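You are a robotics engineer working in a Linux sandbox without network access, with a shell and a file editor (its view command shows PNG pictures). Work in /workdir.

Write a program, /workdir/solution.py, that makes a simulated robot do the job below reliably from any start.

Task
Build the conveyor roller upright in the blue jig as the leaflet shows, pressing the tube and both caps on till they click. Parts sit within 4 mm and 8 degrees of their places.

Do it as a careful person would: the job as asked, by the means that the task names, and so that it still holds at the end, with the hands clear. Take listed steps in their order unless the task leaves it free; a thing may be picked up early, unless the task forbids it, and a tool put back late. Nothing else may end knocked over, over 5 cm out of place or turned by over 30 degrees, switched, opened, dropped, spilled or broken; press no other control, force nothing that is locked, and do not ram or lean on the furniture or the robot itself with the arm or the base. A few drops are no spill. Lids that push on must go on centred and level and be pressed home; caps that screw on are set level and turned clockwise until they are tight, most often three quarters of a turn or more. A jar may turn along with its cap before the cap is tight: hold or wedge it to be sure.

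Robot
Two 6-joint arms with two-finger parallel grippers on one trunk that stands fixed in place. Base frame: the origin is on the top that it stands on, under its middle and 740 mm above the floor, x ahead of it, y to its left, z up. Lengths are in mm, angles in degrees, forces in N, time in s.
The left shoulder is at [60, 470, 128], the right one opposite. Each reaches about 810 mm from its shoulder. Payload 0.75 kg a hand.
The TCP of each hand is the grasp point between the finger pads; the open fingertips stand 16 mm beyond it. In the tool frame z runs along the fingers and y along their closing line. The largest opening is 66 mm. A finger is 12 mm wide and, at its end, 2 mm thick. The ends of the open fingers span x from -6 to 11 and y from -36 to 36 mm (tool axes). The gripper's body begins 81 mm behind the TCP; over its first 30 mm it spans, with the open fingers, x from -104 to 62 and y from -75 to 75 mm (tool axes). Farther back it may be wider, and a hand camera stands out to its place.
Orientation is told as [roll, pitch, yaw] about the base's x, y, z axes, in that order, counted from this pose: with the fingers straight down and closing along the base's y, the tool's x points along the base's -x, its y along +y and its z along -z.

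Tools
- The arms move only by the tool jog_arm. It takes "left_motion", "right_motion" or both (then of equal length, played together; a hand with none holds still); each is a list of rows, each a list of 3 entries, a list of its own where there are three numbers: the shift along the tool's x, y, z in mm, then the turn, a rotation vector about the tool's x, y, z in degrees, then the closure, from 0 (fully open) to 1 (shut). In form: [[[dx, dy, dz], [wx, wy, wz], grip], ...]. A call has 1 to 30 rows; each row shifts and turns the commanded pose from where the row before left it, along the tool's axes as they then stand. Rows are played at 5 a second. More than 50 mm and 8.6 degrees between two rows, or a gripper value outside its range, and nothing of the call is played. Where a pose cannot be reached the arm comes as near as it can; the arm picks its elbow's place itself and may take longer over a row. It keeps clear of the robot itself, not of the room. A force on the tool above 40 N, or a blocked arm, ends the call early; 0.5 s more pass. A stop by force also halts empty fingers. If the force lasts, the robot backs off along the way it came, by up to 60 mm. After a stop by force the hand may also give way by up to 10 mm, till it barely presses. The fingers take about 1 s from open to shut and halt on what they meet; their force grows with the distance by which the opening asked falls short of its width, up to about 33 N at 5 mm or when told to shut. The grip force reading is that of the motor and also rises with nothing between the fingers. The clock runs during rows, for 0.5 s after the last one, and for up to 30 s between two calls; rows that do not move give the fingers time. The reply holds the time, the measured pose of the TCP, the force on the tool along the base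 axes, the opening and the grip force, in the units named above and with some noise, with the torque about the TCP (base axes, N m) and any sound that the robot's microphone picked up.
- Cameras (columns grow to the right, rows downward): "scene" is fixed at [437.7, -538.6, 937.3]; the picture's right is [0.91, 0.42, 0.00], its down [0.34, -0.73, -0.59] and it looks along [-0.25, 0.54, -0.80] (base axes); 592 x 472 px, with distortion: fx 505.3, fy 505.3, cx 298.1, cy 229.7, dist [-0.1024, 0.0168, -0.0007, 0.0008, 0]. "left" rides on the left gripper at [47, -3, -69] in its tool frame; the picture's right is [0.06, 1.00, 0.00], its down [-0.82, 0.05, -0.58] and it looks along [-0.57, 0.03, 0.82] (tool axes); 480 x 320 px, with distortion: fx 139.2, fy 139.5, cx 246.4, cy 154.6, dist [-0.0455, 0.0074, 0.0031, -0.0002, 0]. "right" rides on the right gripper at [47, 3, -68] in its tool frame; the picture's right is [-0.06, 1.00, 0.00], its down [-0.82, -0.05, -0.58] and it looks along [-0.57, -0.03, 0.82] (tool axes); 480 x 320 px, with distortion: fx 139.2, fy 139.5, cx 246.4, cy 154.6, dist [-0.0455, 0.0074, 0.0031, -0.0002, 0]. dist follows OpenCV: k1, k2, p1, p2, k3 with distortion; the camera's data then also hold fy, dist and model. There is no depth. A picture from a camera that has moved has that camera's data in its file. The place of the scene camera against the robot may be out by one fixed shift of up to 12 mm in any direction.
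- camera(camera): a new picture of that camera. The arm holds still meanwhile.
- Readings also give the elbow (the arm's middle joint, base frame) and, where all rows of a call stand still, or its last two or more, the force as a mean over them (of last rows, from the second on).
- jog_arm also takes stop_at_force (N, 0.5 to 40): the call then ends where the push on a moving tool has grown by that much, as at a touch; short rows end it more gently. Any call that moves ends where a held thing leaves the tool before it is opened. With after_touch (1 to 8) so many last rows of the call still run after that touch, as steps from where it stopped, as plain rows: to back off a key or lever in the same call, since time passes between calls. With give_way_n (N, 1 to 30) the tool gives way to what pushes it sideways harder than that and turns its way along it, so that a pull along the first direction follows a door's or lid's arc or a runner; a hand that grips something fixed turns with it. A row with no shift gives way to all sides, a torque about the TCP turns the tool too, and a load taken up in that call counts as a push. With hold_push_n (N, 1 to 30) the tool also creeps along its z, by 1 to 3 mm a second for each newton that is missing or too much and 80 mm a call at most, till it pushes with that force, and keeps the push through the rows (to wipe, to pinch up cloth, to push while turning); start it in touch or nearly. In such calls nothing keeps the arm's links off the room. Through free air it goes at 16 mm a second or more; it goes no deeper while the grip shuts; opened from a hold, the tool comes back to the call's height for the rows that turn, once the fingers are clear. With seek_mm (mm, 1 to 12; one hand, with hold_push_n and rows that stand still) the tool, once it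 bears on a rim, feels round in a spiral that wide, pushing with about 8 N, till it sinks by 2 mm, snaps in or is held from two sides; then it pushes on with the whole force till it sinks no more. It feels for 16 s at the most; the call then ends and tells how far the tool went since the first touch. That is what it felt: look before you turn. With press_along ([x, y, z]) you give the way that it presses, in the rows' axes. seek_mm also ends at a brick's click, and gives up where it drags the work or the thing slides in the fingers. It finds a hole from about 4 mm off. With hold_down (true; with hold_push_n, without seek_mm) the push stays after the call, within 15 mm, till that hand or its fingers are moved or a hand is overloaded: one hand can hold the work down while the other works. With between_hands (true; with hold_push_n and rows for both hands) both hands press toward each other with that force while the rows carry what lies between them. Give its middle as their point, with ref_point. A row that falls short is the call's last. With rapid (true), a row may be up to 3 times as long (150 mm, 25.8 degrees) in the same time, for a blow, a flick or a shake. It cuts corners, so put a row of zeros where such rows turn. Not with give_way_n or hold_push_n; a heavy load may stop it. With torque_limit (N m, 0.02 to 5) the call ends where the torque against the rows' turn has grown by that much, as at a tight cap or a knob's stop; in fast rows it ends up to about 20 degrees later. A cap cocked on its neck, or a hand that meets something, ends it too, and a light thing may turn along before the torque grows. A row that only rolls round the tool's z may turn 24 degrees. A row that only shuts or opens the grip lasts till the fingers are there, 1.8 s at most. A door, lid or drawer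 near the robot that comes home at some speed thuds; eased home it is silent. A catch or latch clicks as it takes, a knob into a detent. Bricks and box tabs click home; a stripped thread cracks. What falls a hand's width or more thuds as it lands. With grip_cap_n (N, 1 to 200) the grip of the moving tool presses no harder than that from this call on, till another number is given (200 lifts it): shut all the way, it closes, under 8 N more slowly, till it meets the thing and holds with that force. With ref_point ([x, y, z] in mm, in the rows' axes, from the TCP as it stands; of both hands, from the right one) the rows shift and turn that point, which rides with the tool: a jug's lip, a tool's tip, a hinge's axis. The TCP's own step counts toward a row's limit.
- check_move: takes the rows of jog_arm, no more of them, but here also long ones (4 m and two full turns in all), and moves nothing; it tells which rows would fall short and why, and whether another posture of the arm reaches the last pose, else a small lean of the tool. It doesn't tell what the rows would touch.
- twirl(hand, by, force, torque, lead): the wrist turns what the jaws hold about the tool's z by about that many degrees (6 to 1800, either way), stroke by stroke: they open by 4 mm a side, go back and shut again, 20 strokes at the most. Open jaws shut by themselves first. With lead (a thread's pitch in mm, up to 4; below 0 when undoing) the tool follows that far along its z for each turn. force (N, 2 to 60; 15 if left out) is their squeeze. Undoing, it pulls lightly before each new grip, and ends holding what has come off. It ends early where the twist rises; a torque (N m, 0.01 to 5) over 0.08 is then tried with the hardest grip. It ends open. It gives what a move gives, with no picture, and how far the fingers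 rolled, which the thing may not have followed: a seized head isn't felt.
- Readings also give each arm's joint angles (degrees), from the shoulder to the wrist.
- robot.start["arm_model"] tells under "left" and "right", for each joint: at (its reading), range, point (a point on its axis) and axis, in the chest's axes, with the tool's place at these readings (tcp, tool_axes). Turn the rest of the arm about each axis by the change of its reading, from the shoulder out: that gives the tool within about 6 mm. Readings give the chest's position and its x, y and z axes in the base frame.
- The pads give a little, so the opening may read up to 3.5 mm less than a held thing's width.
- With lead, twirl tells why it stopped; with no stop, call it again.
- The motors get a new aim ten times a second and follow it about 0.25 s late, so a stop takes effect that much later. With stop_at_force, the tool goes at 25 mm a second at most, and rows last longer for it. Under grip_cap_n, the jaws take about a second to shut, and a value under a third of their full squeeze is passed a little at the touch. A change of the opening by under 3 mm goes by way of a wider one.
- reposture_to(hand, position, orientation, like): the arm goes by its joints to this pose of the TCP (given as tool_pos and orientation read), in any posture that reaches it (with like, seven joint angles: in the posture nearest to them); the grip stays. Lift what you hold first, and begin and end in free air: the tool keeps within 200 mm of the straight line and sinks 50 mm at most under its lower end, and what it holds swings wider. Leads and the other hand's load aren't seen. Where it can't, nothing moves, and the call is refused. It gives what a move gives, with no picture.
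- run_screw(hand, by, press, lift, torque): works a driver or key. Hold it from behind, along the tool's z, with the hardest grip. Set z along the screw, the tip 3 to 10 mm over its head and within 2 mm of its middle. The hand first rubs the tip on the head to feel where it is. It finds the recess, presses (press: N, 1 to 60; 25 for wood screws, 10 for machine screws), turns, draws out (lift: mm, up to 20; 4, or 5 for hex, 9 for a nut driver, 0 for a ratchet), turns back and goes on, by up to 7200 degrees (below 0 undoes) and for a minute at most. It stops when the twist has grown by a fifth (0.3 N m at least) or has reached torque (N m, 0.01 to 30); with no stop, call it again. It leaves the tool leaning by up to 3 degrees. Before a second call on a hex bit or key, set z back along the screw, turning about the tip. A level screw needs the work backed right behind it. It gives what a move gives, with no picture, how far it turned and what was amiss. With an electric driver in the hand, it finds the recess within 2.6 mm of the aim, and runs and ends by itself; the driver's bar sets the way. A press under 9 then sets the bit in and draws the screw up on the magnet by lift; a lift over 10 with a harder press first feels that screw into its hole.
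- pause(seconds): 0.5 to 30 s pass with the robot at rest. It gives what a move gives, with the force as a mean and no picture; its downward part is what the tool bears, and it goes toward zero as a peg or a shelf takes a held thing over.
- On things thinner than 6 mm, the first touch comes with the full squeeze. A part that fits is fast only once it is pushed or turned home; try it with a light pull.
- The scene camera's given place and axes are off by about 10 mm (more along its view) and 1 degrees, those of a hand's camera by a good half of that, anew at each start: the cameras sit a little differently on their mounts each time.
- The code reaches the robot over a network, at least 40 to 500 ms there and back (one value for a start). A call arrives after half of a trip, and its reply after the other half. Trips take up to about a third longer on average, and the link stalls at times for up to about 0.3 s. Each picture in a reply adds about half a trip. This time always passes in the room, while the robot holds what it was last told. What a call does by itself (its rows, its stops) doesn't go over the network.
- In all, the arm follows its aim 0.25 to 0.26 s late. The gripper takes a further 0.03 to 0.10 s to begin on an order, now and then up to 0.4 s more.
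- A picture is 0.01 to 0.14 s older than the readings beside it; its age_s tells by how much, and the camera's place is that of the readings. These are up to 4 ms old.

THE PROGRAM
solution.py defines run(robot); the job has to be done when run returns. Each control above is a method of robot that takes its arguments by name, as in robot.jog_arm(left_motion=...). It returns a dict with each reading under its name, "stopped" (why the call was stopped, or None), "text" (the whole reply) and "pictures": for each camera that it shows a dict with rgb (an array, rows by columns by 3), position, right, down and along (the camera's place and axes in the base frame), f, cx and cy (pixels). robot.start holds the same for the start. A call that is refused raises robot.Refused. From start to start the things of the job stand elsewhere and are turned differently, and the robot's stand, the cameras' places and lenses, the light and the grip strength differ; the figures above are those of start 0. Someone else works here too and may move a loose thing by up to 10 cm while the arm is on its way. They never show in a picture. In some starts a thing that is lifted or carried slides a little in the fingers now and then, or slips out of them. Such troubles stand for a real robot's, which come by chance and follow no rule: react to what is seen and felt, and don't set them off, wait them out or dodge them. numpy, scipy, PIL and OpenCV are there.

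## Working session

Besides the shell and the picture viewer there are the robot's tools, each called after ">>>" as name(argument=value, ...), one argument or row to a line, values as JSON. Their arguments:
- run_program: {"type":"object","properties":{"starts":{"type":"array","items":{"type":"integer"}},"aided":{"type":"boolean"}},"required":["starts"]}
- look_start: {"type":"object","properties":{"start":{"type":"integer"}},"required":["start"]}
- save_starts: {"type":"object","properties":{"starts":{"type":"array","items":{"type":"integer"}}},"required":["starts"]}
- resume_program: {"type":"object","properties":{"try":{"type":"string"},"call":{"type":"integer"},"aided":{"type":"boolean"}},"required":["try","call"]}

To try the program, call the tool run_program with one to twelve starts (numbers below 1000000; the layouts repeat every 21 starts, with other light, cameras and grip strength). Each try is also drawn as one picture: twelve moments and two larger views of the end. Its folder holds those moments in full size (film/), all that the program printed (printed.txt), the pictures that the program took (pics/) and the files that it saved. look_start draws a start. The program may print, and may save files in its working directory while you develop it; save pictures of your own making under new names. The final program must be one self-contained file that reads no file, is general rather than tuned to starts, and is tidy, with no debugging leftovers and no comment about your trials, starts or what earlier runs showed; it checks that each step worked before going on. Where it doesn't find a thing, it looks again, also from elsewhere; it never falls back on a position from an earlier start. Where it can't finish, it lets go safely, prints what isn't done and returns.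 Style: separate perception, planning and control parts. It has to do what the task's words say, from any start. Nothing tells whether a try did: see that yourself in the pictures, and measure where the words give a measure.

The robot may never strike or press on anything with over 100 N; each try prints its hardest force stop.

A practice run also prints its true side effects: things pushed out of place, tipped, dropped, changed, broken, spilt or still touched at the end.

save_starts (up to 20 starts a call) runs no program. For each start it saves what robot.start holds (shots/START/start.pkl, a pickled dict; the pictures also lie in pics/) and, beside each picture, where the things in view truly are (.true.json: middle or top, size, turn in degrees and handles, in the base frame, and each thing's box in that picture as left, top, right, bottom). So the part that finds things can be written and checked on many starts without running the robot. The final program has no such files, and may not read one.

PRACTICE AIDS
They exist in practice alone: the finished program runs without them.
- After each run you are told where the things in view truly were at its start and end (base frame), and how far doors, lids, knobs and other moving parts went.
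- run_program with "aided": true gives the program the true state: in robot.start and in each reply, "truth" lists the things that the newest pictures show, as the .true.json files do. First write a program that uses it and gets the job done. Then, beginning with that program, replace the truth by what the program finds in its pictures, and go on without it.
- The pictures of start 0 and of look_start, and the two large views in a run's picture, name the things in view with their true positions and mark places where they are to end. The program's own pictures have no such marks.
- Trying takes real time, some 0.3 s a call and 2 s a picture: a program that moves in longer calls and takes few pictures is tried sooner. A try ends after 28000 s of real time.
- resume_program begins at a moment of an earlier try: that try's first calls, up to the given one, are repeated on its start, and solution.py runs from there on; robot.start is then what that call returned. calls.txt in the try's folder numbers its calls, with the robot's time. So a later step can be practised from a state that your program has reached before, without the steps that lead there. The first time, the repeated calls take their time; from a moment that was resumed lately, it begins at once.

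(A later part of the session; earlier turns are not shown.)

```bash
        self.bodies, self.eye.skew = self.placed(fit.x), skew(fit.x)
        self.covariance, self.last = fit.covariance, view.reading
        return True


class Load:
    """A part in the fingers, with its pose in the tool frame."""

    def __init__(self, part, pose):
        self.part, self.pose = part, pose

    @property
    def points(self):
        return self.pose.apply(self.part.shape.hull)

    @property
    def slant(self):
        return float(slant_of(self.pose.axis, np.eye(3)))

    def update(self, view):
        """Measures how the part sits now, for it may have slid. Returns whether it showed well."""
        def pose(x):
            return self.pose.turned(x[3:], PADS).shifted(x[:3])

        def scene(x):
            return [(view, view.eye.mount, [(self.part.shape, pose(x)), (view.fingers, Pose())])]

        fit = Fit(scene, 1, covariance_of(1.5, 0.6, 2, 1.2, 2, 1.2)).solve()
        if fit.support[0] < 0.7:
            wide = Fit(scene, 1, covariance_of(4, 0.8, 6, 2, 7, 2)).solve()
            fit = wide if wide.support[0] > fit.support[0] + 0.08 else fit
        if fit.support[0] < WELL_SEEN:
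            return False
        self.pose = pose(fit.x)
        return True
EOF
cat > src/37_survey.py <<'EOF'


# ---------------------------------------------------------------------------------------------
# Perception: what stands where on the bench
# ---------------------------------------------------------------------------------------------

SURE = 0.5      # likeness from which a sighting is believed


def colours_of(view, hiders=()):
    return Colours(view, list(hiders) + ([(view.fingers, view.tool)] if view.eye else []))


def off_the_robot(places):
    x, y = places[:, 0], places[:, 1]
    return (np.hypot(x, y) > 50) & (np.hypot(x - 60, abs(y) - 470) > 110)


def attitudes_of(shape):
    return standing({JIG: range(0, 90, 10), HOLDER: range(0, 180, 30)}.get(shape, (0,)))


def adjust(views, sightings):
    """Corrects the cameras and the hands' skews so that the views agree; returns the place of each shape.

    `sightings` lists for each shape (index of the view, sighting).
    """
    eyes = list(dict.fromkeys(view.eye for view in views))
    spread = np.hstack([[4, 4, 3, 3, 3, 3] if eye else [10, 10, 10, 0.7, 0.7, 0.7] for eye in eyes] + [0.3] * 3 * len(views))
    heights = [shape.plate[2] if shape.plate else shape.height / 2 for shape in sightings]
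    rays = [(k, i, unit(views[i].camera.local(s.place + heights[k] * UP)), s.score)
            for k, group in enumerate(sightings.values()) for i, s in group]

    def parts_of(x):
        shared, own, places = np.split(x, [6 * len(eyes), len(spread)])
        return dict(zip(eyes, shared.reshape(-1, 6))), own.reshape(-1, 3), places.reshape(-1, 2)

    def cameras(shared, own):
        for view, wobble in zip(views, own):
            change = Pose(shared[view.eye][:3], turn(shared[view.eye][3:] + wobble))
            yield view.tool @ change @ view.eye.mount if view.eye else view.camera @ change

    def misfit(x):
        shared, own, places = parts_of(x)
        poses = list(cameras(shared, own))
        off = np.array([(unit(poses[i].local([*places[k], heights[k]])) - ray) * score / 0.006 for k, i, ray, score in rays])
        return np.r_[(off / (1 + (off * off).sum(1, keepdims=True) / 4) ** 0.25).ravel(), x[:len(spread)] / spread]

    guess = [np.mean([s.place[:2] for _, s in group], 0) for group in sightings.values()]
    shared, own, places = parts_of(least_squares(misfit, np.hstack([0 * spread] + guess), max_nfev=15).x)
    for view, camera in zip(views, list(cameras(shared, own))):
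        view.camera = camera
    for eye in filter(None, eyes):
        eye.skew = eye.skew @ Pose(R=turn(shared[eye][3:]))
    return {shape: vec(*place, 0) for shape, place in zip(sightings, places)}


def spot_all(pictures):
    """The poses of the jig, the holder and the standing parts that the pictures (as Colours) show, by shape."""
    sightings, poses = {}, {}
    for shape in [JIG, HOLDER] + [part.shape for part in PARTS[1:]]:
        seen = [(i, s) for i, picture in enumerate(pictures) for s in picture.spot(shape, attitudes_of(shape), off_the_robot)]
        best = agreed([s._replace(error=2 * s.error) for _, s in seen])
        group = [(i, s) for i, s in seen if s.score > 0.9 * SURE and norm(s.place - best.place) < 25 + 3 * s.error]
        if group:
            sightings[shape], poses[shape] = group, best.pose
    places = adjust([picture.view for picture in pictures], sightings) if sightings else {}
    return {shape: Pose(place, poses[shape].R) for shape, place in places.items()}


def spot_near(picture, shape, attitudes, place, within, taken=()):
    """The best sighting within that distance of the place and not on the `taken` bodies, if it can be believed."""
    def allowed(places):
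        near = np.linalg.norm((places - place)[:, :2], axis=1) < within
        return near & off_the_robot(places) & (gap_to(places + 10 * UP, taken) > 0)

    return next((s for s in picture.spot(shape, attitudes, allowed, most=1) if s.score > SURE), None)
EOF
python - <<'EOF'
p='/workdir/dev/src/50_arm.py'; s=open(p).read()
s=s.replace('''        self.closure = 0.0

''','''        self.closure = 0.0
        self.heard = []                      # the sounds during its moves

''')
s=s.replace('''        self.reply = self.robot.jog_arm(**{self.side + "_motion": rows}, **options)
        return self.reply["stopped"]
''','''        self.reply = self.robot.jog_arm(**{self.side + "_motion": rows}, **options)
        if self.reply.get("heard"):
            self.heard.append(str(self.reply["heard"]))
        return self.reply["stopped"]
''')
s=s.replace('''                self.resync()
''','''                self.anchor()
''')
s=s.replace('''    def resync(self):
        """After a call that moved the command by itself, takes the command to be where the arm is."""
        self.sent = self.pose
        self.friction.reset(1.0)
''','''    def anchor(self):
        """Sets the command to where the arm is, for the robot may have shifted it by itself."""
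        self.sent = self.pose
        try:
            self.reply = self.robot.reposture_to(
                hand=self.side, position=self.reply[self.side + "_tool_pos"],
                orientation=self.reply[self.side + "_orientation"], like=self.reply[self.side + "_joint angles"])
        except self.robot.Refused:
            self.friction.reset(1.0)
''')
i=s.index('    def settle(')
s=s[:i]+'''    def grip(self, opening):
        self.closure = float(np.clip(1 - opening / MAX_OPENING, 0, 1))
        return self.play([], rest=2)
'''
open(p,'w').write(s)
EOF
cat > src/60_hand.py <<'EOF'


# ---------------------------------------------------------------------------------------------
# Control: what one hand can do
# ---------------------------------------------------------------------------------------------

class Mishap(Exception):
    """A step didn't work out."""


class Hand:
    """An arm with its camera. Its poses are true ones: the readings with the skew taken out."""

    HELD_UP = 4.5       # mm behind its command, at which a sinking hand bears on something
    PRESSING = 9.0      # mm behind its command, at which it presses as hard as its grip can bear

    def __init__(self, robot, side):
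        self.arm = Arm(robot, side)
        self.eye = Eye(robot.start["pictures"][side], self.arm.pose)
        self.load = None

    @property
    def pose(self):
        return self.arm.pose @ self.eye.skew

    @property
    def clicked(self):
        return any(word in sound for sound in self.arm.heard for word in ("snap", "click"))

    def look(self):
        picture = self.arm.robot.camera(camera=self.arm.side)["pictures"][self.arm.side]
        return self.eye.view(picture, self.arm.opening)

    def watch(self, target, key=None):
        """Measures the load and the target anew; with a `key` shape, that has to show well."""
        view = self.look()
        if self.load and not self.load.update(view) and key:
            raise Mishap(f"the {self.load.part.name} doesn't show in the fingers")
        if not target.update(view, self.load, key) and key:
            raise Mishap("the camera doesn't show what was expected")

    def check(self, stopped):
        if self.load and (stopped or self.arm.opening < self.load.part.width - 5):
            self.arm.play([], rest=5)
            if self.arm.opening < 4:
                name, self.load = self.load.part.name, None
                raise Mishap(f"the {name} left the fingers")
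        if stopped:
            raise Mishap(f"the arm stopped: {stopped}")

    def go(self, *poses, **options):
        self.check(self.arm.move([pose @ self.eye.skew.inverse() for pose in poses], **options))

    def follow(self, legs):
        for leg in legs:
            stride = max(1, int(22 / (np.linalg.norm(np.diff(leg, axis=0) * vec(1, 1, 1, 4, 4), axis=1).max() + 1e-6)))
            self.go(*(pose_of(stance) for stance in leg[:0:-stride][::-1]))

    def settle(self, goal, within, tries=6):
        """Brings the load's foot, or else the pads, to where they are with the hand at the goal."""
        point = self.load.pose.p if self.load else PADS
        for _ in range(tries):
            miss = self.pose.apply(point) - goal.apply(point)
            if norm(miss[:2]) < within and abs(miss[2]) < 2 * within and norm(rotvec(self.pose.R.T @ goal.R)) < 1.5 * within:
                return
            self.go(goal, speed=12.0)

    def relax(self):
        """Takes the strain off the joints, so that they neither creep nor press."""
        self.go(self.pose, learn=False)

    def rise(self, by, step=20.0):
        self.go(self.pose.shifted(by * UP), speed=step, learn=False)

    def lower(self, goal, step, learn=True):
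        """Sinks straight to the goal, a step at a time. Returns False where something holds the hand up."""
        height = self.pose.p[2] - goal.p[2]
        for left in np.linspace(height, 0, max(int(np.ceil(height / step)), 1) + 1)[1:]:
            before = self.pose.p[2]
            self.go(goal.shifted(left * UP), learn=learn)
            if self.pose.p[2] - goal.p[2] - left > self.HELD_UP and before - self.pose.p[2] < 0.6 * step:
                return False
        return True

    def open(self, opening):
        self.load = None
        self.check(self.arm.grip(opening))

    def grasp(self, part, target, yaw, lean):
        """Closes in on the target's last body from above, looking again on the way, and grips it."""
        def grip():
            return pose_of(gripping(part, target.last_pose, yaw_for(target.last_pose, yaw), lean))

        above = grip().shifted(clear_rise(part, target.last_pose) * UP)
        self.go(above, speed=12.0)
        self.settle(above, 1.5)
        self.watch(target, part.shape)
        self.settle(grip().shifted(clear_rise(part, target.last_pose) * UP), 1.2)
        if not self.lower(grip(), 9.0):
            raise Mishap(f"the fingers can't get down to the {part.name}")
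        self.settle(grip(), 1.2)
        self.watch(target, part.shape)
        self.settle(grip(), 0.8)
        self.relax()
        pose = self.pose.inverse() @ target.last_pose
        self.check(self.arm.grip(0))
        if abs(self.arm.opening + 0.8 - part.width) > 4.5:
            raise Mishap(f"the fingers missed the {part.name}")
        self.load = Load(part, pose.shifted(vec(0, -pose.apply(pose.local(PADS)[2] * UP)[1], 0)))

    def holding(self, foot, yaw):
        """The pose in which the hand holds its load upright with its foot at that point."""
        R = hand_axes(yaw, self.load.slant)
        R = swing(R @ self.load.pose.axis, UP) @ R
        return Pose(foot - R @ self.load.pose.p, R)

    def line_up(self, stack, yaw):
        """Looks past the load at the first gate, from close by."""
        part = self.load.part
        self.watch(stack, part.gates[0])
        peep = stack.top_of(part.gates[0]) + 11 * UP + peep_shift(part, yaw, self.load.slant)
        self.go(self.holding(peep, yaw), speed=12.0)
        self.watch(stack, part.gates[0])

    def thread(self, stack, yaw):
        """Takes the load down through its gates. Returns the gate that held it up, or None."""
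        part = self.load.part
        for gate in part.gates:
            def over(height):
                return self.holding(stack.top_of(gate) + height * UP, yaw)

            if gate is part.gates[0]:
                self.go(over(10), speed=10.0)
            elif not self.lower(over(10), 12.0):
                return gate
            self.settle(over(10), 1.0)
            self.watch(stack)
            self.settle(over(8), 0.5)
            if not (self.lower(over(0), 4.0) and self.lower(over(-6), 3.0, learn=False)):
                return gate
        return None

    def feel_in(self, stack, gate):
        """Lets the load, which bears on the gate, feel for the way in. Returns whether it went in."""
        self.relax()
        stopped = self.arm.play([], rest=3, hold_push_n=10, seek_mm=5, press_along=(-self.pose.R[2]).tolist())
        self.arm.anchor()
        self.check(stopped)
        return (self.pose @ self.load.pose).p[2] < stack.top_of(gate)[2] - 3.5

    def push_home(self, stack):
        """Takes the load down the stack to its seat, and presses it till it clicks if it is to."""
        part, start = self.load.part, self.pose
        foot = (start @ self.load.pose).p[2] - stack.base.p[2]
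        depth = foot - lowest_foot(part, self.load.slant)
        if depth > 8:
            self.lower(start.shifted((6 - depth) * UP), 10.0, learn=False)
        if part.shape is PULLEY:
            return
        limit = self.PRESSING if part.clicks else 3.0
        for sunk in np.arange(start.p[2] - self.pose.p[2] + 2, depth + limit + 4, 2.0):
            home = part.clicks and self.clicked
            self.go(start.shifted(-sunk * UP), learn=False)
            if home or self.pose.p[2] - start.p[2] + sunk > limit:
                return

    def let_go(self, height):
        """Opens, and goes straight up till the hand is at that height."""
        opening = wide_for(self.load.part)
        self.relax()
        self.open(opening)
        self.rise(max(height - self.pose.p[2], 15), 15.0)
        self.arm.anchor()
EOF
cat > src/70_job.py <<'EOF'


# ---------------------------------------------------------------------------------------------
# The job
# ---------------------------------------------------------------------------------------------

SIDES = {"left": -1, "right": 1}                     # the way that each arm swings toward the middle
LOOKOUTS = ((290, 0), (290, 40), (290, 80))          # distance from the shoulder, and bearing toward the middle
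MORE_LOOKOUTS = ((400, 60), (400, 30), (400, 0), (240, -30))
LOOKOUT_HEIGHT = 330.0
OVER_STACK = SPINDLE_TOP + 40                        # height of a hand whose fingertips are clear of the stack


class Job:
    STEPS = 20      # allowed for each part; three do when all goes well

    def __init__(self, robot):
        self.robot, self.cell = robot, Cell()
        self.hands = {side: Hand(robot, side) for side in SIDES}
        self.side = "left"           # the hand at work; the other one is parked
        self.pictures = []           # of the survey, as Colours
        self.stack = None            # the stack as the working hand has just measured it
        self.jigs = {}               # side: where that arm last measured the jig
        self.move = None
        self.tried = []              # grips that failed on the present part

    @property
    def hand(self):
        return self.hands[self.side]

    def lookout(self, side, radius=290, bearing=0):
        return self.hands[side].arm.kin.stance(vec(radius, SIDES[side] * bearing, LOOKOUT_HEIGHT, 0, 0))

    def planner(self, side):
        other = next(s for s in SIDES if s != side)
        kin = self.hands[other].arm.kin
        elbow, wrist, tool = kin.links(kin.joints(pose_of(self.lookout(other))))
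        rods = [(kin.shoulder, elbow, 35), (elbow, wrist, 35), (wrist, tool.p - 90 * tool.axis, 100)]
        return Planner(self.hands[side].arm.kin, self.hands[side].eye.skew, rods, self.cell)

    def travel(self, goal):
        hand = self.hand
        bodies = self.cell.surroundings() + self.cell.stack()
        legs = self.planner(self.side).route(stance_of(hand.pose), goal, hand.arm.opening, bodies,
                                             hand.load.points if hand.load else None)
        if legs is None:
            raise Mishap("there is no clear way")
        hand.follow(legs)

    def switch_to(self, side):
        if side != self.side:
            self.travel(self.lookout(self.side))
            self.side, self.stack = side, None

    def scene_view(self):
        return View(self.robot.camera(camera="scene")["pictures"]["scene"])

    def tour(self, side, lookouts):
        """Takes a picture from each of the lookouts, which are above everything on the bench, and parks the hand."""
        hand, views = self.hands[side], []
        for lookout in lookouts + (None,):
            ends = hand.arm.kin.polar(np.array([stance_of(hand.pose), self.lookout(side, *lookout or ())]))
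            hand.follow([hand.arm.kin.stance(np.linspace(*ends, 30))])
            if lookout:
                views.append(hand.look())
        return views

    def survey(self):
        views, cell = [], self.cell
        for hand in self.hands.values():
            hand.open(MAX_OPENING)
        for lookouts in (LOOKOUTS, MORE_LOOKOUTS):
            for side in SIDES:
                views += self.tour(side, lookouts)
            calibrated = [hand.eye.calibrate([v for v in views if v.eye is hand.eye]) for hand in self.hands.values()]
            self.pictures = [colours_of(view) for view in views + [self.scene_view()]]
            found = spot_all(self.pictures)
            if all(calibrated) and len(found) > len(PARTS):
                break
        if JIG not in found:
            raise Mishap("the blue jig wasn't found")
        cell.jig, cell.holder = found[JIG], found.get(HOLDER)
        cell.loose = {part: found[part.shape] for part in PARTS if part.shape in found}
        if cell.holder:
            cell.loose[PARTS[0]] = cell.holder.shifted(HOLDER_FLOOR * UP)
        leaflet, likeness = spot_leaflet(self.pictures)
        cell.leaflet = leaflet if likeness > SURE else None

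    def on_bench(self, places):
        around = places[:, None] + circle(45, 0, 8)[0]
        return np.max([p.at(p.pixels(around), BENCH) for p in self.pictures], 0).mean(1) > 0.8

    def find_again(self, part):
        """From above where the part was last seen: the target to grasp, or None if things have been moved."""
        cell, view = self.cell, self.hand.look()
        picture, moved = colours_of(view, cell.stack()), False
        for other, pose in list(cell.loose.items()):
            if other.shape is not SPINDLE and pose.axis[2] > 0.9 and not spot_near(picture, other.shape, standing(), pose.p, 25):
                sighting = spot_near(picture, other.shape, standing(), pose.p, 140, cell.surroundings(other) + cell.stack())
                if sighting and (other is part or sighting.score > 0.65):
                    cell.loose[other], moved = sighting.pose, True
        if moved:
            return None
        pose = cell.loose[part]
        in_holder = part.shape is SPINDLE and pose.axis[2] > 0.9
        shape = HOLDER if in_holder else part.shape
        attitudes = standing(range(0, 180, 10)) if in_holder else standing() if pose.axis[2] > 0.9 else fallen(shape)
        sighting = spot_near(picture, shape, attitudes, pose.apply(shape.height / 2 * UP), 30)
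        seen = sighting.pose if sighting else cell.holder if in_holder else pose
        bodies = [(shape, seen)] + [(SPINDLE, seen.shifted(HOLDER_FLOOR * UP))] * in_holder
        target = Target(self.hand.eye, bodies, 4 if sighting else 8, 0.05 if abs(seen.axis[2]) > 0.9 else 6)
        if not target.update(view, key=part.shape):
            del cell.loose[part]
            raise Mishap(f"the {part.name} isn't where it was")
        cell.loose[part] = target.last_pose
        return target

    def fetch(self, part):
        planners = {side: self.planner(side) for side in SIDES}
        self.move = move = next_move(planners, self.cell, part, self.on_bench, self.tried)
        if move is None:
            del self.cell.loose[part]
            raise Mishap(f"the {part.name} can't be reached")
        self.switch_to(move.side)
        self.stack, hand = None, self.hand
        hand.open(wide_for(part))
        self.travel(raised(move.stance, hover_rise(part, move.pose)))
        target = self.find_again(part)
        if target is None:
            return
        self.tried.append(move.stance)
        hand.grasp(part, target, *move.stance[3:])
        del self.cell.loose[part]
        hand.arm.heard.clear()
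        start = hand.pose
        for height in (5, 10, 15, 20, 25, 30, 45) if part.shape is SPINDLE else (8, 45):
            hand.go(start.shifted(height * UP), speed=10.0)
        hand.load.update(hand.look())

    def visit_stack(self, stance):
        """Goes to a stance over the jig and begins to measure the stack afresh."""
        self.stack = None
        self.travel(stance)
        known = self.jigs.get(self.side)
        self.stack = Target(self.hand.eye, self.cell.stack(known), 4 if known else 7)

    def deliver(self, part):
        hand = self.hand
        (yaw,), (cost,) = self.planner(self.side).mounts(part, [hand.load.slant])
        if not np.isfinite(cost):
            raise Mishap(f"the {part.name} can't be put on as it is held")
        foot = self.jigs.get(self.side, self.cell.jig).p + (part.entry + 22) * UP
        self.visit_stack(stance_of(hand.holding(foot + peep_shift(part, yaw, hand.load.slant), yaw)))
        hand.line_up(self.stack, yaw)
        self.jigs[self.side] = self.stack.base
        gate = hand.thread(self.stack, yaw)
        if gate and not hand.feel_in(self.stack, gate):
            raise Mishap(f"the {part.name} doesn't go on")
        hand.push_home(self.stack)
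        hand.let_go(OVER_STACK)

    def inspect(self, part):
        hand, cell = self.hand, self.cell
        stack, self.stack = self.stack, None
        stack.add((part.shape, stack.base.shifted((part.seat + 2) * UP)), rise=5)
        hand.watch(stack, part.shape)
        rise = stack.last_pose.p[2] - stack.base.p[2] - part.seat
        if rise < 4 and (hand.clicked or not part.clicks):
            cell.mounted.append(part)
        else:
            raise SystemError(f"not home {rise}")

    def back_off(self):
        hand = self.hand
        hand.relax()
        if not hand.load:
            hand.open(MAX_OPENING)
        hand.rise(40)

    def mount(self, part):
        self.tried = []
        for _ in range(self.STEPS):
            try:
                if self.hand.load:
                    self.deliver(part)
                elif part in self.cell.loose:
                    self.fetch(part)
                else:
                    self.inspect(part)
            except Mishap as mishap:
                print(f"Trying again: {mishap}.")
                self.back_off()
            if part in self.cell.mounted:
                return
        raise Mishap(f"the {part.name} couldn't be mounted")

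    def build(self):
        self.survey()
        for part in PARTS:
            self.mount(part)
        self.travel(self.lookout(self.side))


def run(robot):
    Job(robot).build()
EOF
python - <<'EOF'
p='/workdir/dev/src/40_plan.py'; s=open(p).read()
s=s.replace('''    def stack(self):
        return [(JIG, self.jig)] + [(part.shape, self.jig.shifted(part.seat * UP)) for part in self.mounted]
''','''    def stack(self, jig=None):
        jig = jig or self.jig
        return [(JIG, jig)] + [(part.shape, jig.shifted(part.seat * UP)) for part in self.mounted]
''')
s=s.replace('''def peep_shift(''','''def clear_rise(part, pose):
    """How far above the grip the fingertips are just clear of the part."""
    return 9.0 + (part.shape.height - part.tips if pose.axis[2] > 0.9 else max(part.shape.radius + 8, part.tips * -pose.axis[2]))


def yaw_for(pose, yaw):
    """The yaw nearest to the given one at which the fingers close across a part with that pose."""
    return yaw if abs(pose.axis[2]) > 0.95 else yaw + wrap(2 * (azimuth(pose.axis) - yaw)) / 2


def peep_shift(''')
open(p,'w').write(s)
EOF
cat > dbg.py <<'EOF'


# ======================= debug instrumentation (not part of the program) =======================
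import pickle, builtins, time as _time, traceback, sys as _sys
from PIL import Image, ImageDraw
np.set_printoptions(precision=1, suppress=True, linewidth=220)
_dbg=open('debug.txt','w'); LOG=[]; TRUTH={}; _N=[0]; _T0=_time.time(); _JOB=[]; _FITS=[]
def dprint(*a,**k): builtins.print(*a,**k,file=_dbg,flush=True)
def print(*a,**k): builtins.print(*a,**k); dprint('PRINT',*a)
KEY=dict(zip(PARTS,('steel','black','roller','yellow','red')))
def _truth(r):
    for t in r.get('truth') or []: TRUTH[t['name'].split()[0]]=t
def _tr(part):
    t=TRUTH.get(KEY[part]); return t and (t['centre'],t['tilt'])
class _Robot:
    def __init__(s,r): s._r=r; s.start=r.start; s.Refused=r.Refused; s.calls=0; _truth(r.start)
    def __getattr__(s,n):
        def call(**k):
            r=getattr(s._r,n)(**k); s.calls+=1; _truth(r)
            if n=='camera': _N[0]+=1; LOG.append(('pic',_N[0],k['camera'],r))
            if r.get('stopped') or r.get('heard'): dprint('   !!',n,'call',s.calls,'t',r.get('time'),'stopped',r.get('stopped'),'heard',r.get('heard'))
            ex={a:b for a,b in r.items() if not a.startswith(('left_','right_','chest','left joints','right joints')) and a not in('text','truth','pictures','time','stopped','heard')}
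            if ex: dprint('   !!extra',n,ex)
            return r
        return call
def _overlay(fit,name,z=3):
    view=fit.scene(fit.x)[0][0]; tr=[t for t in fit.traces(range(fit.fitted)) if t.picture==0]; box=(140,0,350,230)
    im=Image.fromarray((255*(view.rgb/255.)**.7).astype(np.uint8)).crop(box); im=im.resize((int(im.width*z),int(im.height*z)),Image.BICUBIC); d=ImageDraw.Draw(im)
    for t in tr:
        for u,v in (t.pixels+.5-box[:2])*z: d.ellipse([u-.6,v-.6,u+.6,v+.6],fill=[(255,0,255),(0,255,255),(255,255,0),(255,128,0),(255,0,0),(0,255,0)][t.body%6])
    im.save(f'ov_{_N[0]:03d}_{name}.jpg',quality=88)
def _wrap(cls,name,before=None,after=None):
    f=getattr(cls,name)
    def g(self,*a,**k):
        c=before(self,*a,**k) if before else None
        r=f(self,*a,**k)
        if after: after(self,r,c,*a,**k)
        return r
    setattr(cls,name,g)
_wrap(Fit,'solve',after=lambda s,r,c,*a,**k:_FITS.append(s))
def _tb(s,view,load=None,key=None):
    _FITS.clear(); LOG.append(('target',_N[0],pickle.dumps(dict(bodies=[(_SN[sh],p.p,p.R) for sh,p in s.bodies],cov=s.covariance,last=s.last and (s.last.p,s.last.R),skew=s.eye.skew.R,mount=(s.eye.mount.p,s.eye.mount.R),nominal=(s.eye.nominal.p,s.eye.nominal.R),opening=view.fingers.half*2,load=load and (load.part.name,load.pose.p,load.pose.R),key=key and _SN[key]))))
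_SN={globals()[n]:n for n in 'JIG HOLDER SPINDLE PULLEY TUBE BEARING_CAP SPINDLE_CAP'.split()}
def _ta(s,r,c,view,load=None,key=None):
    f=_FITS[-1]; dprint(f'  pic{_N[0]} target',r,'d',f.x[:3],'yaw %.1f'%f.x[3],'dskew',f.x[4:7],'own',f.x[10:],'sup',(100*f.support).astype(int),f.shown,'sd',np.sqrt(np.diag(f.covariance))[:7],'skew',rotvec(s.eye.skew.R),'base',s.base.p); _overlay(f,'T')
_wrap(Target,'update',_tb,_ta)
def _lb(s,view):
    _FITS.clear(); LOG.append(('load',_N[0],(s.part.name,s.pose.p,s.pose.R,view.eye.mount.p,view.eye.mount.R,view.fingers.half*2)))
def _la(s,r,c,view):
    dprint(f'  pic{_N[0]} load',r,*[(f.x,int(100*f.support[0]),int(f.shown[0])) for f in _FITS],'H',s.pose.p,'slant %.1f'%s.slant,'truth',_tr(s.part)); _overlay(_FITS[-1],'L')
_wrap(Load,'update',_lb,_la)
_wrap(Eye,'calibrate',after=lambda s,r,c,v:dprint('mount',s.mount.p,rotvec(s.nominal.R.T@s.mount.R),_FITS[-1].support))
def _ga(s,r,c,*poses,**k):
    g=poses[-1]; p=s.pose; who=_sys._getframe(2).f_code.co_name
    dprint(f'      {who} t{s.arm.reply["time"]} c{s.arm.robot.calls} p',p.p,'err',p.p-g.p,rotvec(p.R@g.R.T),'F',s.arm.force,'w',s.arm.opening,*(('foot',(p@s.load.pose).p) if s.load else ()))
_wrap(Hand,'go',after=_ga)
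_wrap(Arm,'grip',after=lambda s,r,c,o:dprint('   grip',o,'->',s.opening,s.reply[s.side+'_grip_force']))
for _n in ('grasp','line_up','thread','feel_in','push_home','let_go'):
    if hasattr(Hand,_n): _wrap(Hand,_n,before=lambda s,*a,_n=_n,**k:dprint(' -',_n,s.load and _tr(s.load.part)))
for _n in ('fetch','deliver','inspect','search','put_down','press_again'):
    if hasattr(Job,_n): _wrap(Job,_n,before=lambda s,part,*a,_n=_n,**k:dprint('==',_n,part.name,s.side,'real %.0f'%(_time.time()-_T0),'truth',_tr(part)))
_nm=next_move
def next_move(planners,cell,part,*a):
    m=_nm(planners,cell,part,*a); dprint('  plan',m and (m.side,round(float(m.cost),1),m.stance,m.place,m.tilt),'pose',cell.loose[part].p,cell.loose[part].axis); return m
def _sa(s,r,c):
    c=s.cell; dprint('survey jig',c.jig.p,'leaflet',c.leaflet and (c.leaflet.p,round(float(azimuth(c.leaflet.R[:,0])))),'skews',[rotvec(h.eye.skew.R) for h in s.hands.values()])
    for p,q in c.loose.items(): dprint('   ',p.name,q.p,_tr(p))
_wrap(Job,'survey',after=_sa)
_run=run
def run(robot):
    try: _run(_Robot(robot))
    except Exception: dprint(traceback.format_exc()); raise
    finally:
        dprint('END real %.0f cpu %.0f'%(_time.time()-_T0,_time.process_time())); pickle.dump(LOG,open('log.pkl','wb'))
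EOF
cat > mk.sh <<'EOF'
#!/bin/sh
cd /workdir/dev; cat src/*.py "$@" > ../solution.py; python -m pyflakes ../solution.py 2>/dev/null; python -c "compile(open('../solution.py').read(),'s','exec')"; wc -l ../solution.py
EOF
chmod +x mk.sh; ./mk.sh dbg.py
cat > t14.py <<'EOF'
from off import *
def survey(s):
    f=glob.glob(f'/workdir/runs/00[89]_start{s}/log.pkl')[0]; L=pickle.load(open(f,'rb')); T={}; V=[]
    eyes={c:Eye(L[0][2]['pictures'][c],readpose(L[0][2],c)) for c in('left','right')}
    for tag,cam,r,rep in L[1:]:
        for t in r['truth']: T[t['name'].split()[0]]=t
        V.append(View(r['pictures'][cam]) if cam=='scene' else eyes[cam].view(r['pictures'][cam],66.))
    return V,T,eyes
for s in map(int,sys.argv[1:]) if sys.argv[1:] else range(21):
    V,T,eyes=survey(s); t0=time.time(); o=''
    for e in eyes.values(): o+=f'{e.calibrate([v for v in V if v.eye is e])} {(e.mount.p-e.nominal.p).round(1)} '
    t1=time.time(); P=[colours_of(v) for v in V]; F=spot_all(P); t2=time.time(); L,sc=spot_leaflet(P)
    print(s,o,[round(norm(F[sh].p[:2]-T[n]['centre'][:2])) for sh,n in((HOLDER,'steel'),(PULLEY,'black'),(TUBE,'roller'),(BEARING_CAP,'yellow'),(SPINDLE_CAP,'red'))],round(norm(L.p[:2]-T['leaflet']['centre'][:2])),[rotvec(e.skew.R).round(1) for e in eyes.values()],f'{t1-t0:.1f} {t2-t1:.1f} {time.time()-t2:.1f}')
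EOF
python t14.py
```

```text
1758 ../solution.py
0 True [ 0.6 -1.1 -8.8] True [-12.7   1.4   6.8]  [4, 3, 2, 3, 3] 5 [array([-1.8,  0.3, -6.1]), array([ 0.8, -0.6, -3.6])] 0.6 2.6 1.4
1 True [-8.8  4.4 10.6] True [-1.7  6.6  5.9]  [6, 7, 6, 5, 6] 7 [array([ 0.6,  2.1, -1.1]), array([ 0.9, -0.6, -4. ])] 0.5 6.1 1.2
2 True [ 4.6 -0.4  0.5] True [ 2.5  4.2 -2.2]  [2, 4, 4, 3, 4] 6 [array([ 0.2, -0.1,  3. ]), array([ 1.9, -0.9,  1.2])] 0.5 6.1 1.2
3 True [2.1 2.6 0.9] True [3.2 2.  3.7]  [3, 1, 2, 3, 3] 3 [array([ 0.4, -2.2,  1.3]), array([ 0.9, -0.7,  3.4])] 0.5 3.1 1.3
4 True [-5.8 -2.8 -0.6] True [-4.1 -2.5 -0.7]  [7, 2, 1, 4, 2] 4 [array([-4.5, -0.6,  2. ]), array([1.3, 0.9, 2.3])] 0.5 5.3 1.0
5 True [-3.4 -4.3 10.2] True [ 3.7 -1.4 -2.1]  [5, 4, 6, 7, 6] 8 [array([ 1.6, -1.2, -0.3]), array([-3.3, -1.2,  0.6])] 0.4 4.7 0.9
6 True [ 4.7 -0.3 -3.1] True [ 0.4 -2.2  7.2]  [7, 5, 3, 2, 6] 8 [array([-3.3, -1.5, -2.4]), array([-1.1, -2.3, -0.2])] 0.4 4.3 0.9
7 True [ 5.6  1.4 -3.9] True [0.3 0.3 8.5]  [1, 3, 2, 2, 2] 3 [array([ 1. ,  0.4, -1.1]), array([-1.8, -2.3,  3.9])] 0.4 4.0 0.8
8 True [ 4.9 -4.  -1.2] True [ 8.7  3.5 -1.4]  [16, 5, 7, 8, 5] 15 [array([-3.5, -1.8,  3.6]), array([-1.5, -4.1,  0.1])] 0.3 1.7 0.8
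9 True [ 3.   0.3 -2.2] True [ 7.8 -0.3 -9.2]  [5, 3, 4, 4, 4] 5 [array([-4.4, -0. , -2.2]), array([-0.6, -2.4, -0.3])] 0.3 4.1 0.8
10 True [ 1.4 -0.1  1. ] True [ 7.1 -0.3  2.2]  [2, 1, 2, 2, 3] 3 [array([ 2. , -1.7,  5.3]), array([-0.6,  2.5,  0.6])] 0.4 1.6 0.8
11 True [-4.9  1.1 -6.1] True [ 2.3 -4.2 -5.8]  [6, 4, 3, 5, 3] 7 [array([-1.3,  2.2,  1.1]), array([-0.2,  1.1, -0.3])] 0.4 1.6 0.9
12 True [-4.4  2.4  0.5] True [ 4.2 -2.4 -2. ]  [10, 8, 1, 3, 5] 10 [array([-4.3,  1.9,  0.6]), array([ 1.5, -2.6,  1.6])] 0.4 3.9 0.9
13 True [ 5.8 -2.3 -7.4] True [-7.6 -1.   5. ]  [4, 8, 7, 4, 8] 0 [array([-1.5,  0.7,  1.7]), array([-6.4, -2.1,  0.3])] 0.4 2.0 0.9
14 True [ 1.8 -0.5 -1.7] True [-5.4 -1.6 11.5]  [4, 3, 5, 5, 4] 3 [array([1.3, 1.8, 2.3]), array([-0.8, -0.2,  2.3])] 0.5 1.8 0.8
15 True [ 0.1  1.9 -1.6] True [ 1.1 -3.2 -5.9]  [7, 5, 3, 5, 3] 5 [array([-2.4,  2.5, -0.1]), array([-0.4, -1.4,  1.9])] 0.4 3.9 0.8
16 True [ 5.1 -0.8 -4.7] True [-6.5 -5.1  2.1]  [6, 3, 4, 6, 5] 4 [array([ 2.7, -0.5,  2.7]), array([2.1, 1.6, 3.5])] 0.4 5.5 0.8
17 True [ 0.9 -4.1  7.5] True [ 0.9  0.5 -5.7]  [4, 3, 2, 1, 0] 3 [array([2.4, 0.2, 1.5]), array([-4.5,  0.7,  3.8])] 0.4 2.6 1.3
18 True [-2.5  1.1  7.6] True [ 2.1  3.9 -5.4]  [7, 6, 4, 4, 2] 2 [array([2.1, 2. , 2.4]), array([-3.9,  0.9, -0.7])] 0.5 5.3 1.3
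19 True [ 3.6 -1.9 -4. ] True [-7.2 -2.5  2.6]  [6, 2, 1, 7, 4] 9 [array([-0.5, -3.1,  2.3]), array([1.9, 2. , 0.7])] 0.5 5.3 0.9
20 True [ 4.3 -2.7 -6.8] True [-6.9  0.5 -1.5]  [3, 3, 3, 3, 3] 6 [array([1.7, 2.3, 0.3]), array([-2.8, -2.2, -0.6])] 0.5 4.7 1.4
```

>>> run_program(
  starts=[1,0],
  aided=true,
)

```text
start 1: the program crashed; ended at 52 s after 20 calls; force stops 0; side effects: none; picture: runs/010_start1/film.png
truly, at the start (base frame, mm): steel spindle middle [488.0, 375.0, 104.0], turned -135.0 degrees; black drive pulley middle [244.0, 333.0, 23.0], turned -147.0 degrees; roller tube middle [89.0, 80.0, 50.0], turned -128.0 degrees; yellow bearing cap middle [182.0, -23.0, 14.0], turned 94.0 degrees; red spindle cap middle [404.0, 279.0, 10.0], turned -70.0 degrees
truly, at the end (base frame, mm): steel spindle middle [488.0, 375.0, 104.0], turned -135.0 degrees; black drive pulley middle [244.0, 333.0, 23.0], turned -147.0 degrees; roller tube middle [89.0, 80.0, 50.0], turned -128.0 degrees; yellow bearing cap middle [182.0, -23.0, 14.0], turned 94.0 degrees; red spindle cap middle [404.0, 279.0, 10.0], turned -70.0 degrees; leaflet middle [396.0, -26.0, 133.0], turned -134.0 degrees
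Traceback (most recent call last):
  File "solution.py", line 1755, in run
    try: _run(_Robot(robot))
         ~~~~^^^^^^^^^^^^^^^
  File "solution.py", line 1684, in run
    Job(robot).build()
    ~~~~~~~~~~~~~~~~^^
  File "solution.py", line 1679, in build
    self.mount(part)
    ~~~~~~~~~~^^^^^^
  File "solution.py", line 1666, in mount
    self.fetch(part)
    ~~~~~~~~~~^^^^^^
  File "solution.py", line 1720, in g
    r=f(self,*a,**k)
  File "solution.py", line 1607, in fetch
    target = self.find_again(part)
  File "solution.py", line 1589, in find_again
    bodies = [(shape, seen)] + [(SPINDLE, seen.shifted(HOLDER_FLOOR * UP))] * in_holder
                               ~~~~~~~~~~~~~~~~~~~~~~~~~~~~~~~~~~~~~~~~~~~~~^~~~~~~~~~~
TypeError: can't multiply sequence by non-int of type 'numpy.bool'

start 0: the program crashed; ended at 49 s after 22 calls; force stops 0; side effects: none; picture: runs/010_start0/film.png
truly, at the start (base frame, mm): steel spindle middle [20.0, -260.0, 104.0], turned 90.0 degrees; black drive pulley middle [198.0, -257.0, 23.0], turned 83.0 degrees; roller tube middle [184.0, -149.0, 50.0], turned 144.0 degrees; yellow bearing cap middle [143.0, 116.0, 14.0], turned 69.0 degrees; red spindle cap middle [94.0, -254.0, 10.0], turned 130.0 degrees
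truly, at the end (base frame, mm): steel spindle middle [20.0, -260.0, 104.0], turned 90.0 degrees; black drive pulley middle [198.0, -257.0, 23.0], turned 83.0 degrees; roller tube middle [184.0, -149.0, 50.0], turned 144.0 degrees; yellow bearing cap middle [143.0, 116.0, 14.0], turned 69.0 degrees; red spindle cap middle [94.0, -254.0, 10.0], turned 130.0 degrees
Traceback (most recent call last):
  File "solution.py", line 1755, in run
    try: _run(_Robot(robot))
         ~~~~^^^^^^^^^^^^^^^
  File "solution.py", line 1684, in run
    Job(robot).build()
    ~~~~~~~~~~~~~~~~^^
  File "solution.py", line 1679, in build
    self.mount(part)
    ~~~~~~~~~~^^^^^^
  File "solution.py", line 1666, in mount
    self.fetch(part)
    ~~~~~~~~~~^^^^^^
  File "solution.py", line 1720, in g
    r=f(self,*a,**k)
  File "solution.py", line 1607, in fetch
    target = self.find_again(part)
  File "solution.py", line 1589, in find_again
    bodies = [(shape, seen)] + [(SPINDLE, seen.shifted(HOLDER_FLOOR * UP))] * in_holder
                               ~~~~~~~~~~~~~~~~~~~~~~~~~~~~~~~~~~~~~~~~~~~~~^~~~~~~~~~~
TypeError: can't multiply sequence by non-int of type 'numpy.bool'
```

```bash
cd /workdir/dev && sed -i 's/+ \[(SPINDLE, seen.shifted(HOLDER_FLOOR \* UP))\] \* in_holder/+ ([(SPINDLE, seen.shifted(HOLDER_FLOOR * UP))] if in_holder else [])/' src/70_job.py && ./mk.sh dbg.py; wc -l src/*; cat ../runs/010_start0/debug.txt | head -40
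```

```text
1758 ../solution.py
  180 src/10_geom.py
  204 src/20_shapes.py
  170 src/30_vision.py
  131 src/33_track.py
  151 src/35_spot.py
   77 src/37_survey.py
  259 src/40_plan.py
  134 src/50_arm.py
  173 src/60_hand.py
  205 src/70_job.py
 1684 total
   grip 66.0 -> 66.1 0.0
   grip 66.0 -> 66.1 0.0
      follow t3.5 c3 p [350.2 469.9 329. ] err [ 0.2 -0.1 -1. ] [-0.   0.3  0.1] F [7.7 0.5 3.9] w 66.1
   !!extra camera {'taken': ''}
      follow t7.5 c5 p [279.8 283.5 330.7] err [-2.4 -0.1  0.7] [ 0.3 -0.4 -0.2] F [-1.4  2.3 -2.2] w 66.1
   !!extra camera {'taken': ''}
      follow t11.6 c7 p [109.7 183.9 328.8] err [-0.7 -0.5 -1.2] [ 0.2 -0.4  0.2] F [-0.3 -0.6  2.4] w 66.1
   !!extra camera {'taken': ''}
      follow t18.4 c9 p [352.3 470.3 329.6] err [ 2.3  0.3 -0.4] [-0.8  0.3 -0.1] F [5.9 0.9 5.2] w 66.1
      follow t19.8 c10 p [ 349.6 -470.1  328.4] err [-0.4 -0.1 -1.6] [ 0.2  0.7 -0. ] F [-5.4  0.9 -5.5] w 66.1
   !!extra camera {'taken': ''}
      follow t23.9 c12 p [ 282.5 -282.4  329.1] err [ 0.3  1.2 -0.9] [-0.7 -0.4 -0.1] F [ 0.  -1.   0.4] w 66.1
   !!extra camera {'taken': ''}
      follow t27.9 c14 p [ 111.5 -184.4  330. ] err [1.1 0.  0. ] [-0.  -0.1 -0. ] F [-0.4 -0.6 -1.7] w 66.1
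   !!extra camera {'taken': ''}
      follow t34.7 c16 p [ 352.3 -467.7  329.8] err [ 2.3  2.3 -0.2] [ 0.3 -0.1  0.1] F [ 1.   0.5 -1. ] w 66.1
mount [ 47.6  -4.5 -77.8] [-0.1  0.3 -0.3] [1.]
mount [ 33.9   4.4 -61.5] [-0.1  0.2  0.3] [1.]
   !!extra camera {'taken': ''}
survey jig [75.6 40.6  0. ] leaflet (array([-215.,  150.,    0.]), 78) skews [array([-1.9,  0.3, -6.1]), array([ 1. , -0.7, -3.6])]
    pulley [ 196.6 -255.     0. ] ([198.0, -257.0, 23.0], 0)
    tube [ 183.8 -147.4    0. ] ([184.0, -149.0, 50.0], 0)
    yellow cap [144.  118.7   0. ] ([143.0, 116.0, 14.0], 0)
    red cap [  95.5 -251.     0. ] ([94.0, -254.0, 10.0], 0)
    spindle [  25.  -258.1    6. ] ([20.0, -260.0, 104.0], 0)
== fetch spindle left real 35 truth ([20.0, -260.0, 104.0], 0)
  plan ('right', 0.0, array([  24.2, -255.2,  156. ,  105. ,    0. ]), None, 0) pose [  25.  -258.1    6. ] [0. 0. 1.]
      follow t41.0 c18 p [345.2 470.2 333. ] err [-4.8  0.2  3. ] [ 0.3 -0.9  0.3] F [ 6.5 -0.3  5.9] w 66.1
   grip 34 -> 33.9 0.2
      follow t43.5 c20 p [ 347.  -469.2  331.7] err [-3.  -0.8  1.3] [-0.  -0.2 -0.1] F [7.1 0.2 4.1] w 33.9
      follow t48.5 c21 p [  27.1 -256.8  273.8] err [ 2.9 -1.6 -2.2] [-0.2 -0.5 -0.2] F [0.  5.  3.6] w 33.9
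   !!extra camera {'taken': ''}
Traceback (most recent call last):
  File "solution.py", line 1755, in run
    try: _run(_Robot(robot))
         ~~~~^^^^^^^^^^^^^^^
  File "solution.py", line 1684, in run
    Job(robot).build()
    ~~~~~~~~~~~~~~~~^^
  File "solution.py", line 1679, in build
```

>>> run_program(
  starts=[1,0],
  aided=true,
)

```text
start 1: the program crashed; ended at 311 s after 226 calls; force stops 0; side effects: roller tube is still touched; picture: runs/011_start1/film.png
truly, at the start (base frame, mm): steel spindle middle [488.0, 375.0, 104.0], turned -135.0 degrees; black drive pulley middle [244.0, 333.0, 23.0], turned -147.0 degrees; roller tube middle [89.0, 80.0, 50.0], turned -128.0 degrees; yellow bearing cap middle [182.0, -23.0, 14.0], turned 94.0 degrees; red spindle cap middle [404.0, 279.0, 10.0], turned -70.0 degrees
truly, at the end (base frame, mm): steel spindle middle [237.0, 202.0, 110.0], turned 179.0 degrees; black drive pulley middle [237.0, 202.0, 65.0], turned -161.0 degrees; roller tube middle [257.0, 163.0, 313.0], turned -98.0 degrees; yellow bearing cap middle [182.0, -23.0, 14.0], turned 94.0 degrees; red spindle cap middle [404.0, 279.0, 10.0], turned -70.0 degrees; leaflet middle [396.0, -26.0, 133.0], turned -134.0 degrees
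Trying again: the camera doesn't show what was expected.
Trying again: the camera doesn't show what was expected.
Trying again: the camera doesn't show what was expected.
Trying again: the camera doesn't show what was expected.
Trying again: the camera doesn't show what was expected.
Trying again: the camera doesn't show what was expected.
Trying again: the camera doesn't show what was expected.
Trying again: the camera doesn't show what was expected.
Trying again: the camera doesn't show what was expected.
Trying again: the camera doesn't show what was expected.
Trying again: the camera doesn't show what was expected.
Trying again: the camera doesn't show what was expected.
Trying again: the camera doesn't show what was expected.
Trying again: the camera doesn't show what was expected.
Trying again: the camera doesn't show what was expected.
Trying again: the camera doesn't show what was expected.
Trying again: the camera doesn't show what was expected.
Trying again: the camera doesn't show what was expected.
Trying again: the camera doesn't show what was expected.
Traceback (most recent call last):
  File "solution.py", line 1755, in run
    try: _run(_Robot(robot))
         ~~~~^^^^^^^^^^^^^^^
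  File "solution.py", line 1684, in run
    Job(robot).build()
    ~~~~~~~~~~~~~~~~^^
  File "solution.py", line 1679, in build
    self.mount(part)
    ~~~~~~~~~~^^^^^^
  File "solution.py", line 1674, in mount
    raise Mishap(f"the {part.name} couldn't be mounted")
<run_path>.Mishap: the tube couldn't be mounted

start 0: the program crashed; ended at 167 s after 130 calls; force stops 0; side effects: roller drive is still touched; picture: runs/011_start0/film.png
truly, at the start (base frame, mm): steel spindle middle [20.0, -260.0, 104.0], turned 90.0 degrees; black drive pulley middle [198.0, -257.0, 23.0], turned 83.0 degrees; roller tube middle [184.0, -149.0, 50.0], turned 144.0 degrees; yellow bearing cap middle [143.0, 116.0, 14.0], turned 69.0 degrees; red spindle cap middle [94.0, -254.0, 10.0], turned 130.0 degrees
truly, at the end (base frame, mm): steel spindle middle [75.0, 40.0, 110.0], turned 75.0 degrees; black drive pulley middle [178.0, -245.0, 389.0], turned 82.0 degrees; roller tube middle [184.0, -149.0, 50.0], turned 144.0 degrees; yellow bearing cap middle [143.0, 116.0, 14.0], turned 69.0 degrees; red spindle cap middle [94.0, -254.0, 10.0], turned 130.0 degrees
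Trying again: the pulley can't be put on as it is held.
Trying again: the pulley can't be put on as it is held.
Trying again: the pulley can't be put on as it is held.
Trying again: the pulley can't be put on as it is held.
Trying again: the pulley can't be put on as it is held.
Trying again: the pulley can't be put on as it is held.
Trying again: the pulley can't be put on as it is held.
Trying again: the pulley can't be put on as it is held.
Trying again: the pulley can't be put on as it is held.
Trying again: the pulley can't be put on as it is held.
Trying again: the pulley can't be put on as it is held.
Trying again: the pulley can't be put on as it is held.
Trying again: the pulley can't be put on as it is held.
Trying again: the pulley can't be put on as it is held.
Trying again: the pulley can't be put on as it is held.
Trying again: the pulley can't be put on as it is held.
Trying again: the pulley can't be put on as it is held.
Trying again: the pulley can't be put on as it is held.
Trying again: the pulley can't be put on as it is held.
Traceback (most recent call last):
  File "solution.py", line 1755, in run
    try: _run(_Robot(robot))
         ~~~~^^^^^^^^^^^^^^^
  File "solution.py", line 1684, in run
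    Job(robot).build()
    ~~~~~~~~~~~~~~~~^^
  File "solution.py", line 1679, in build
    self.mount(part)
    ~~~~~~~~~~^^^^^^
  File "solution.py", line 1674, in mount
    raise Mishap(f"the {part.name} couldn't be mounted")
<run_path>.Mishap: the pulley couldn't be mounted
```

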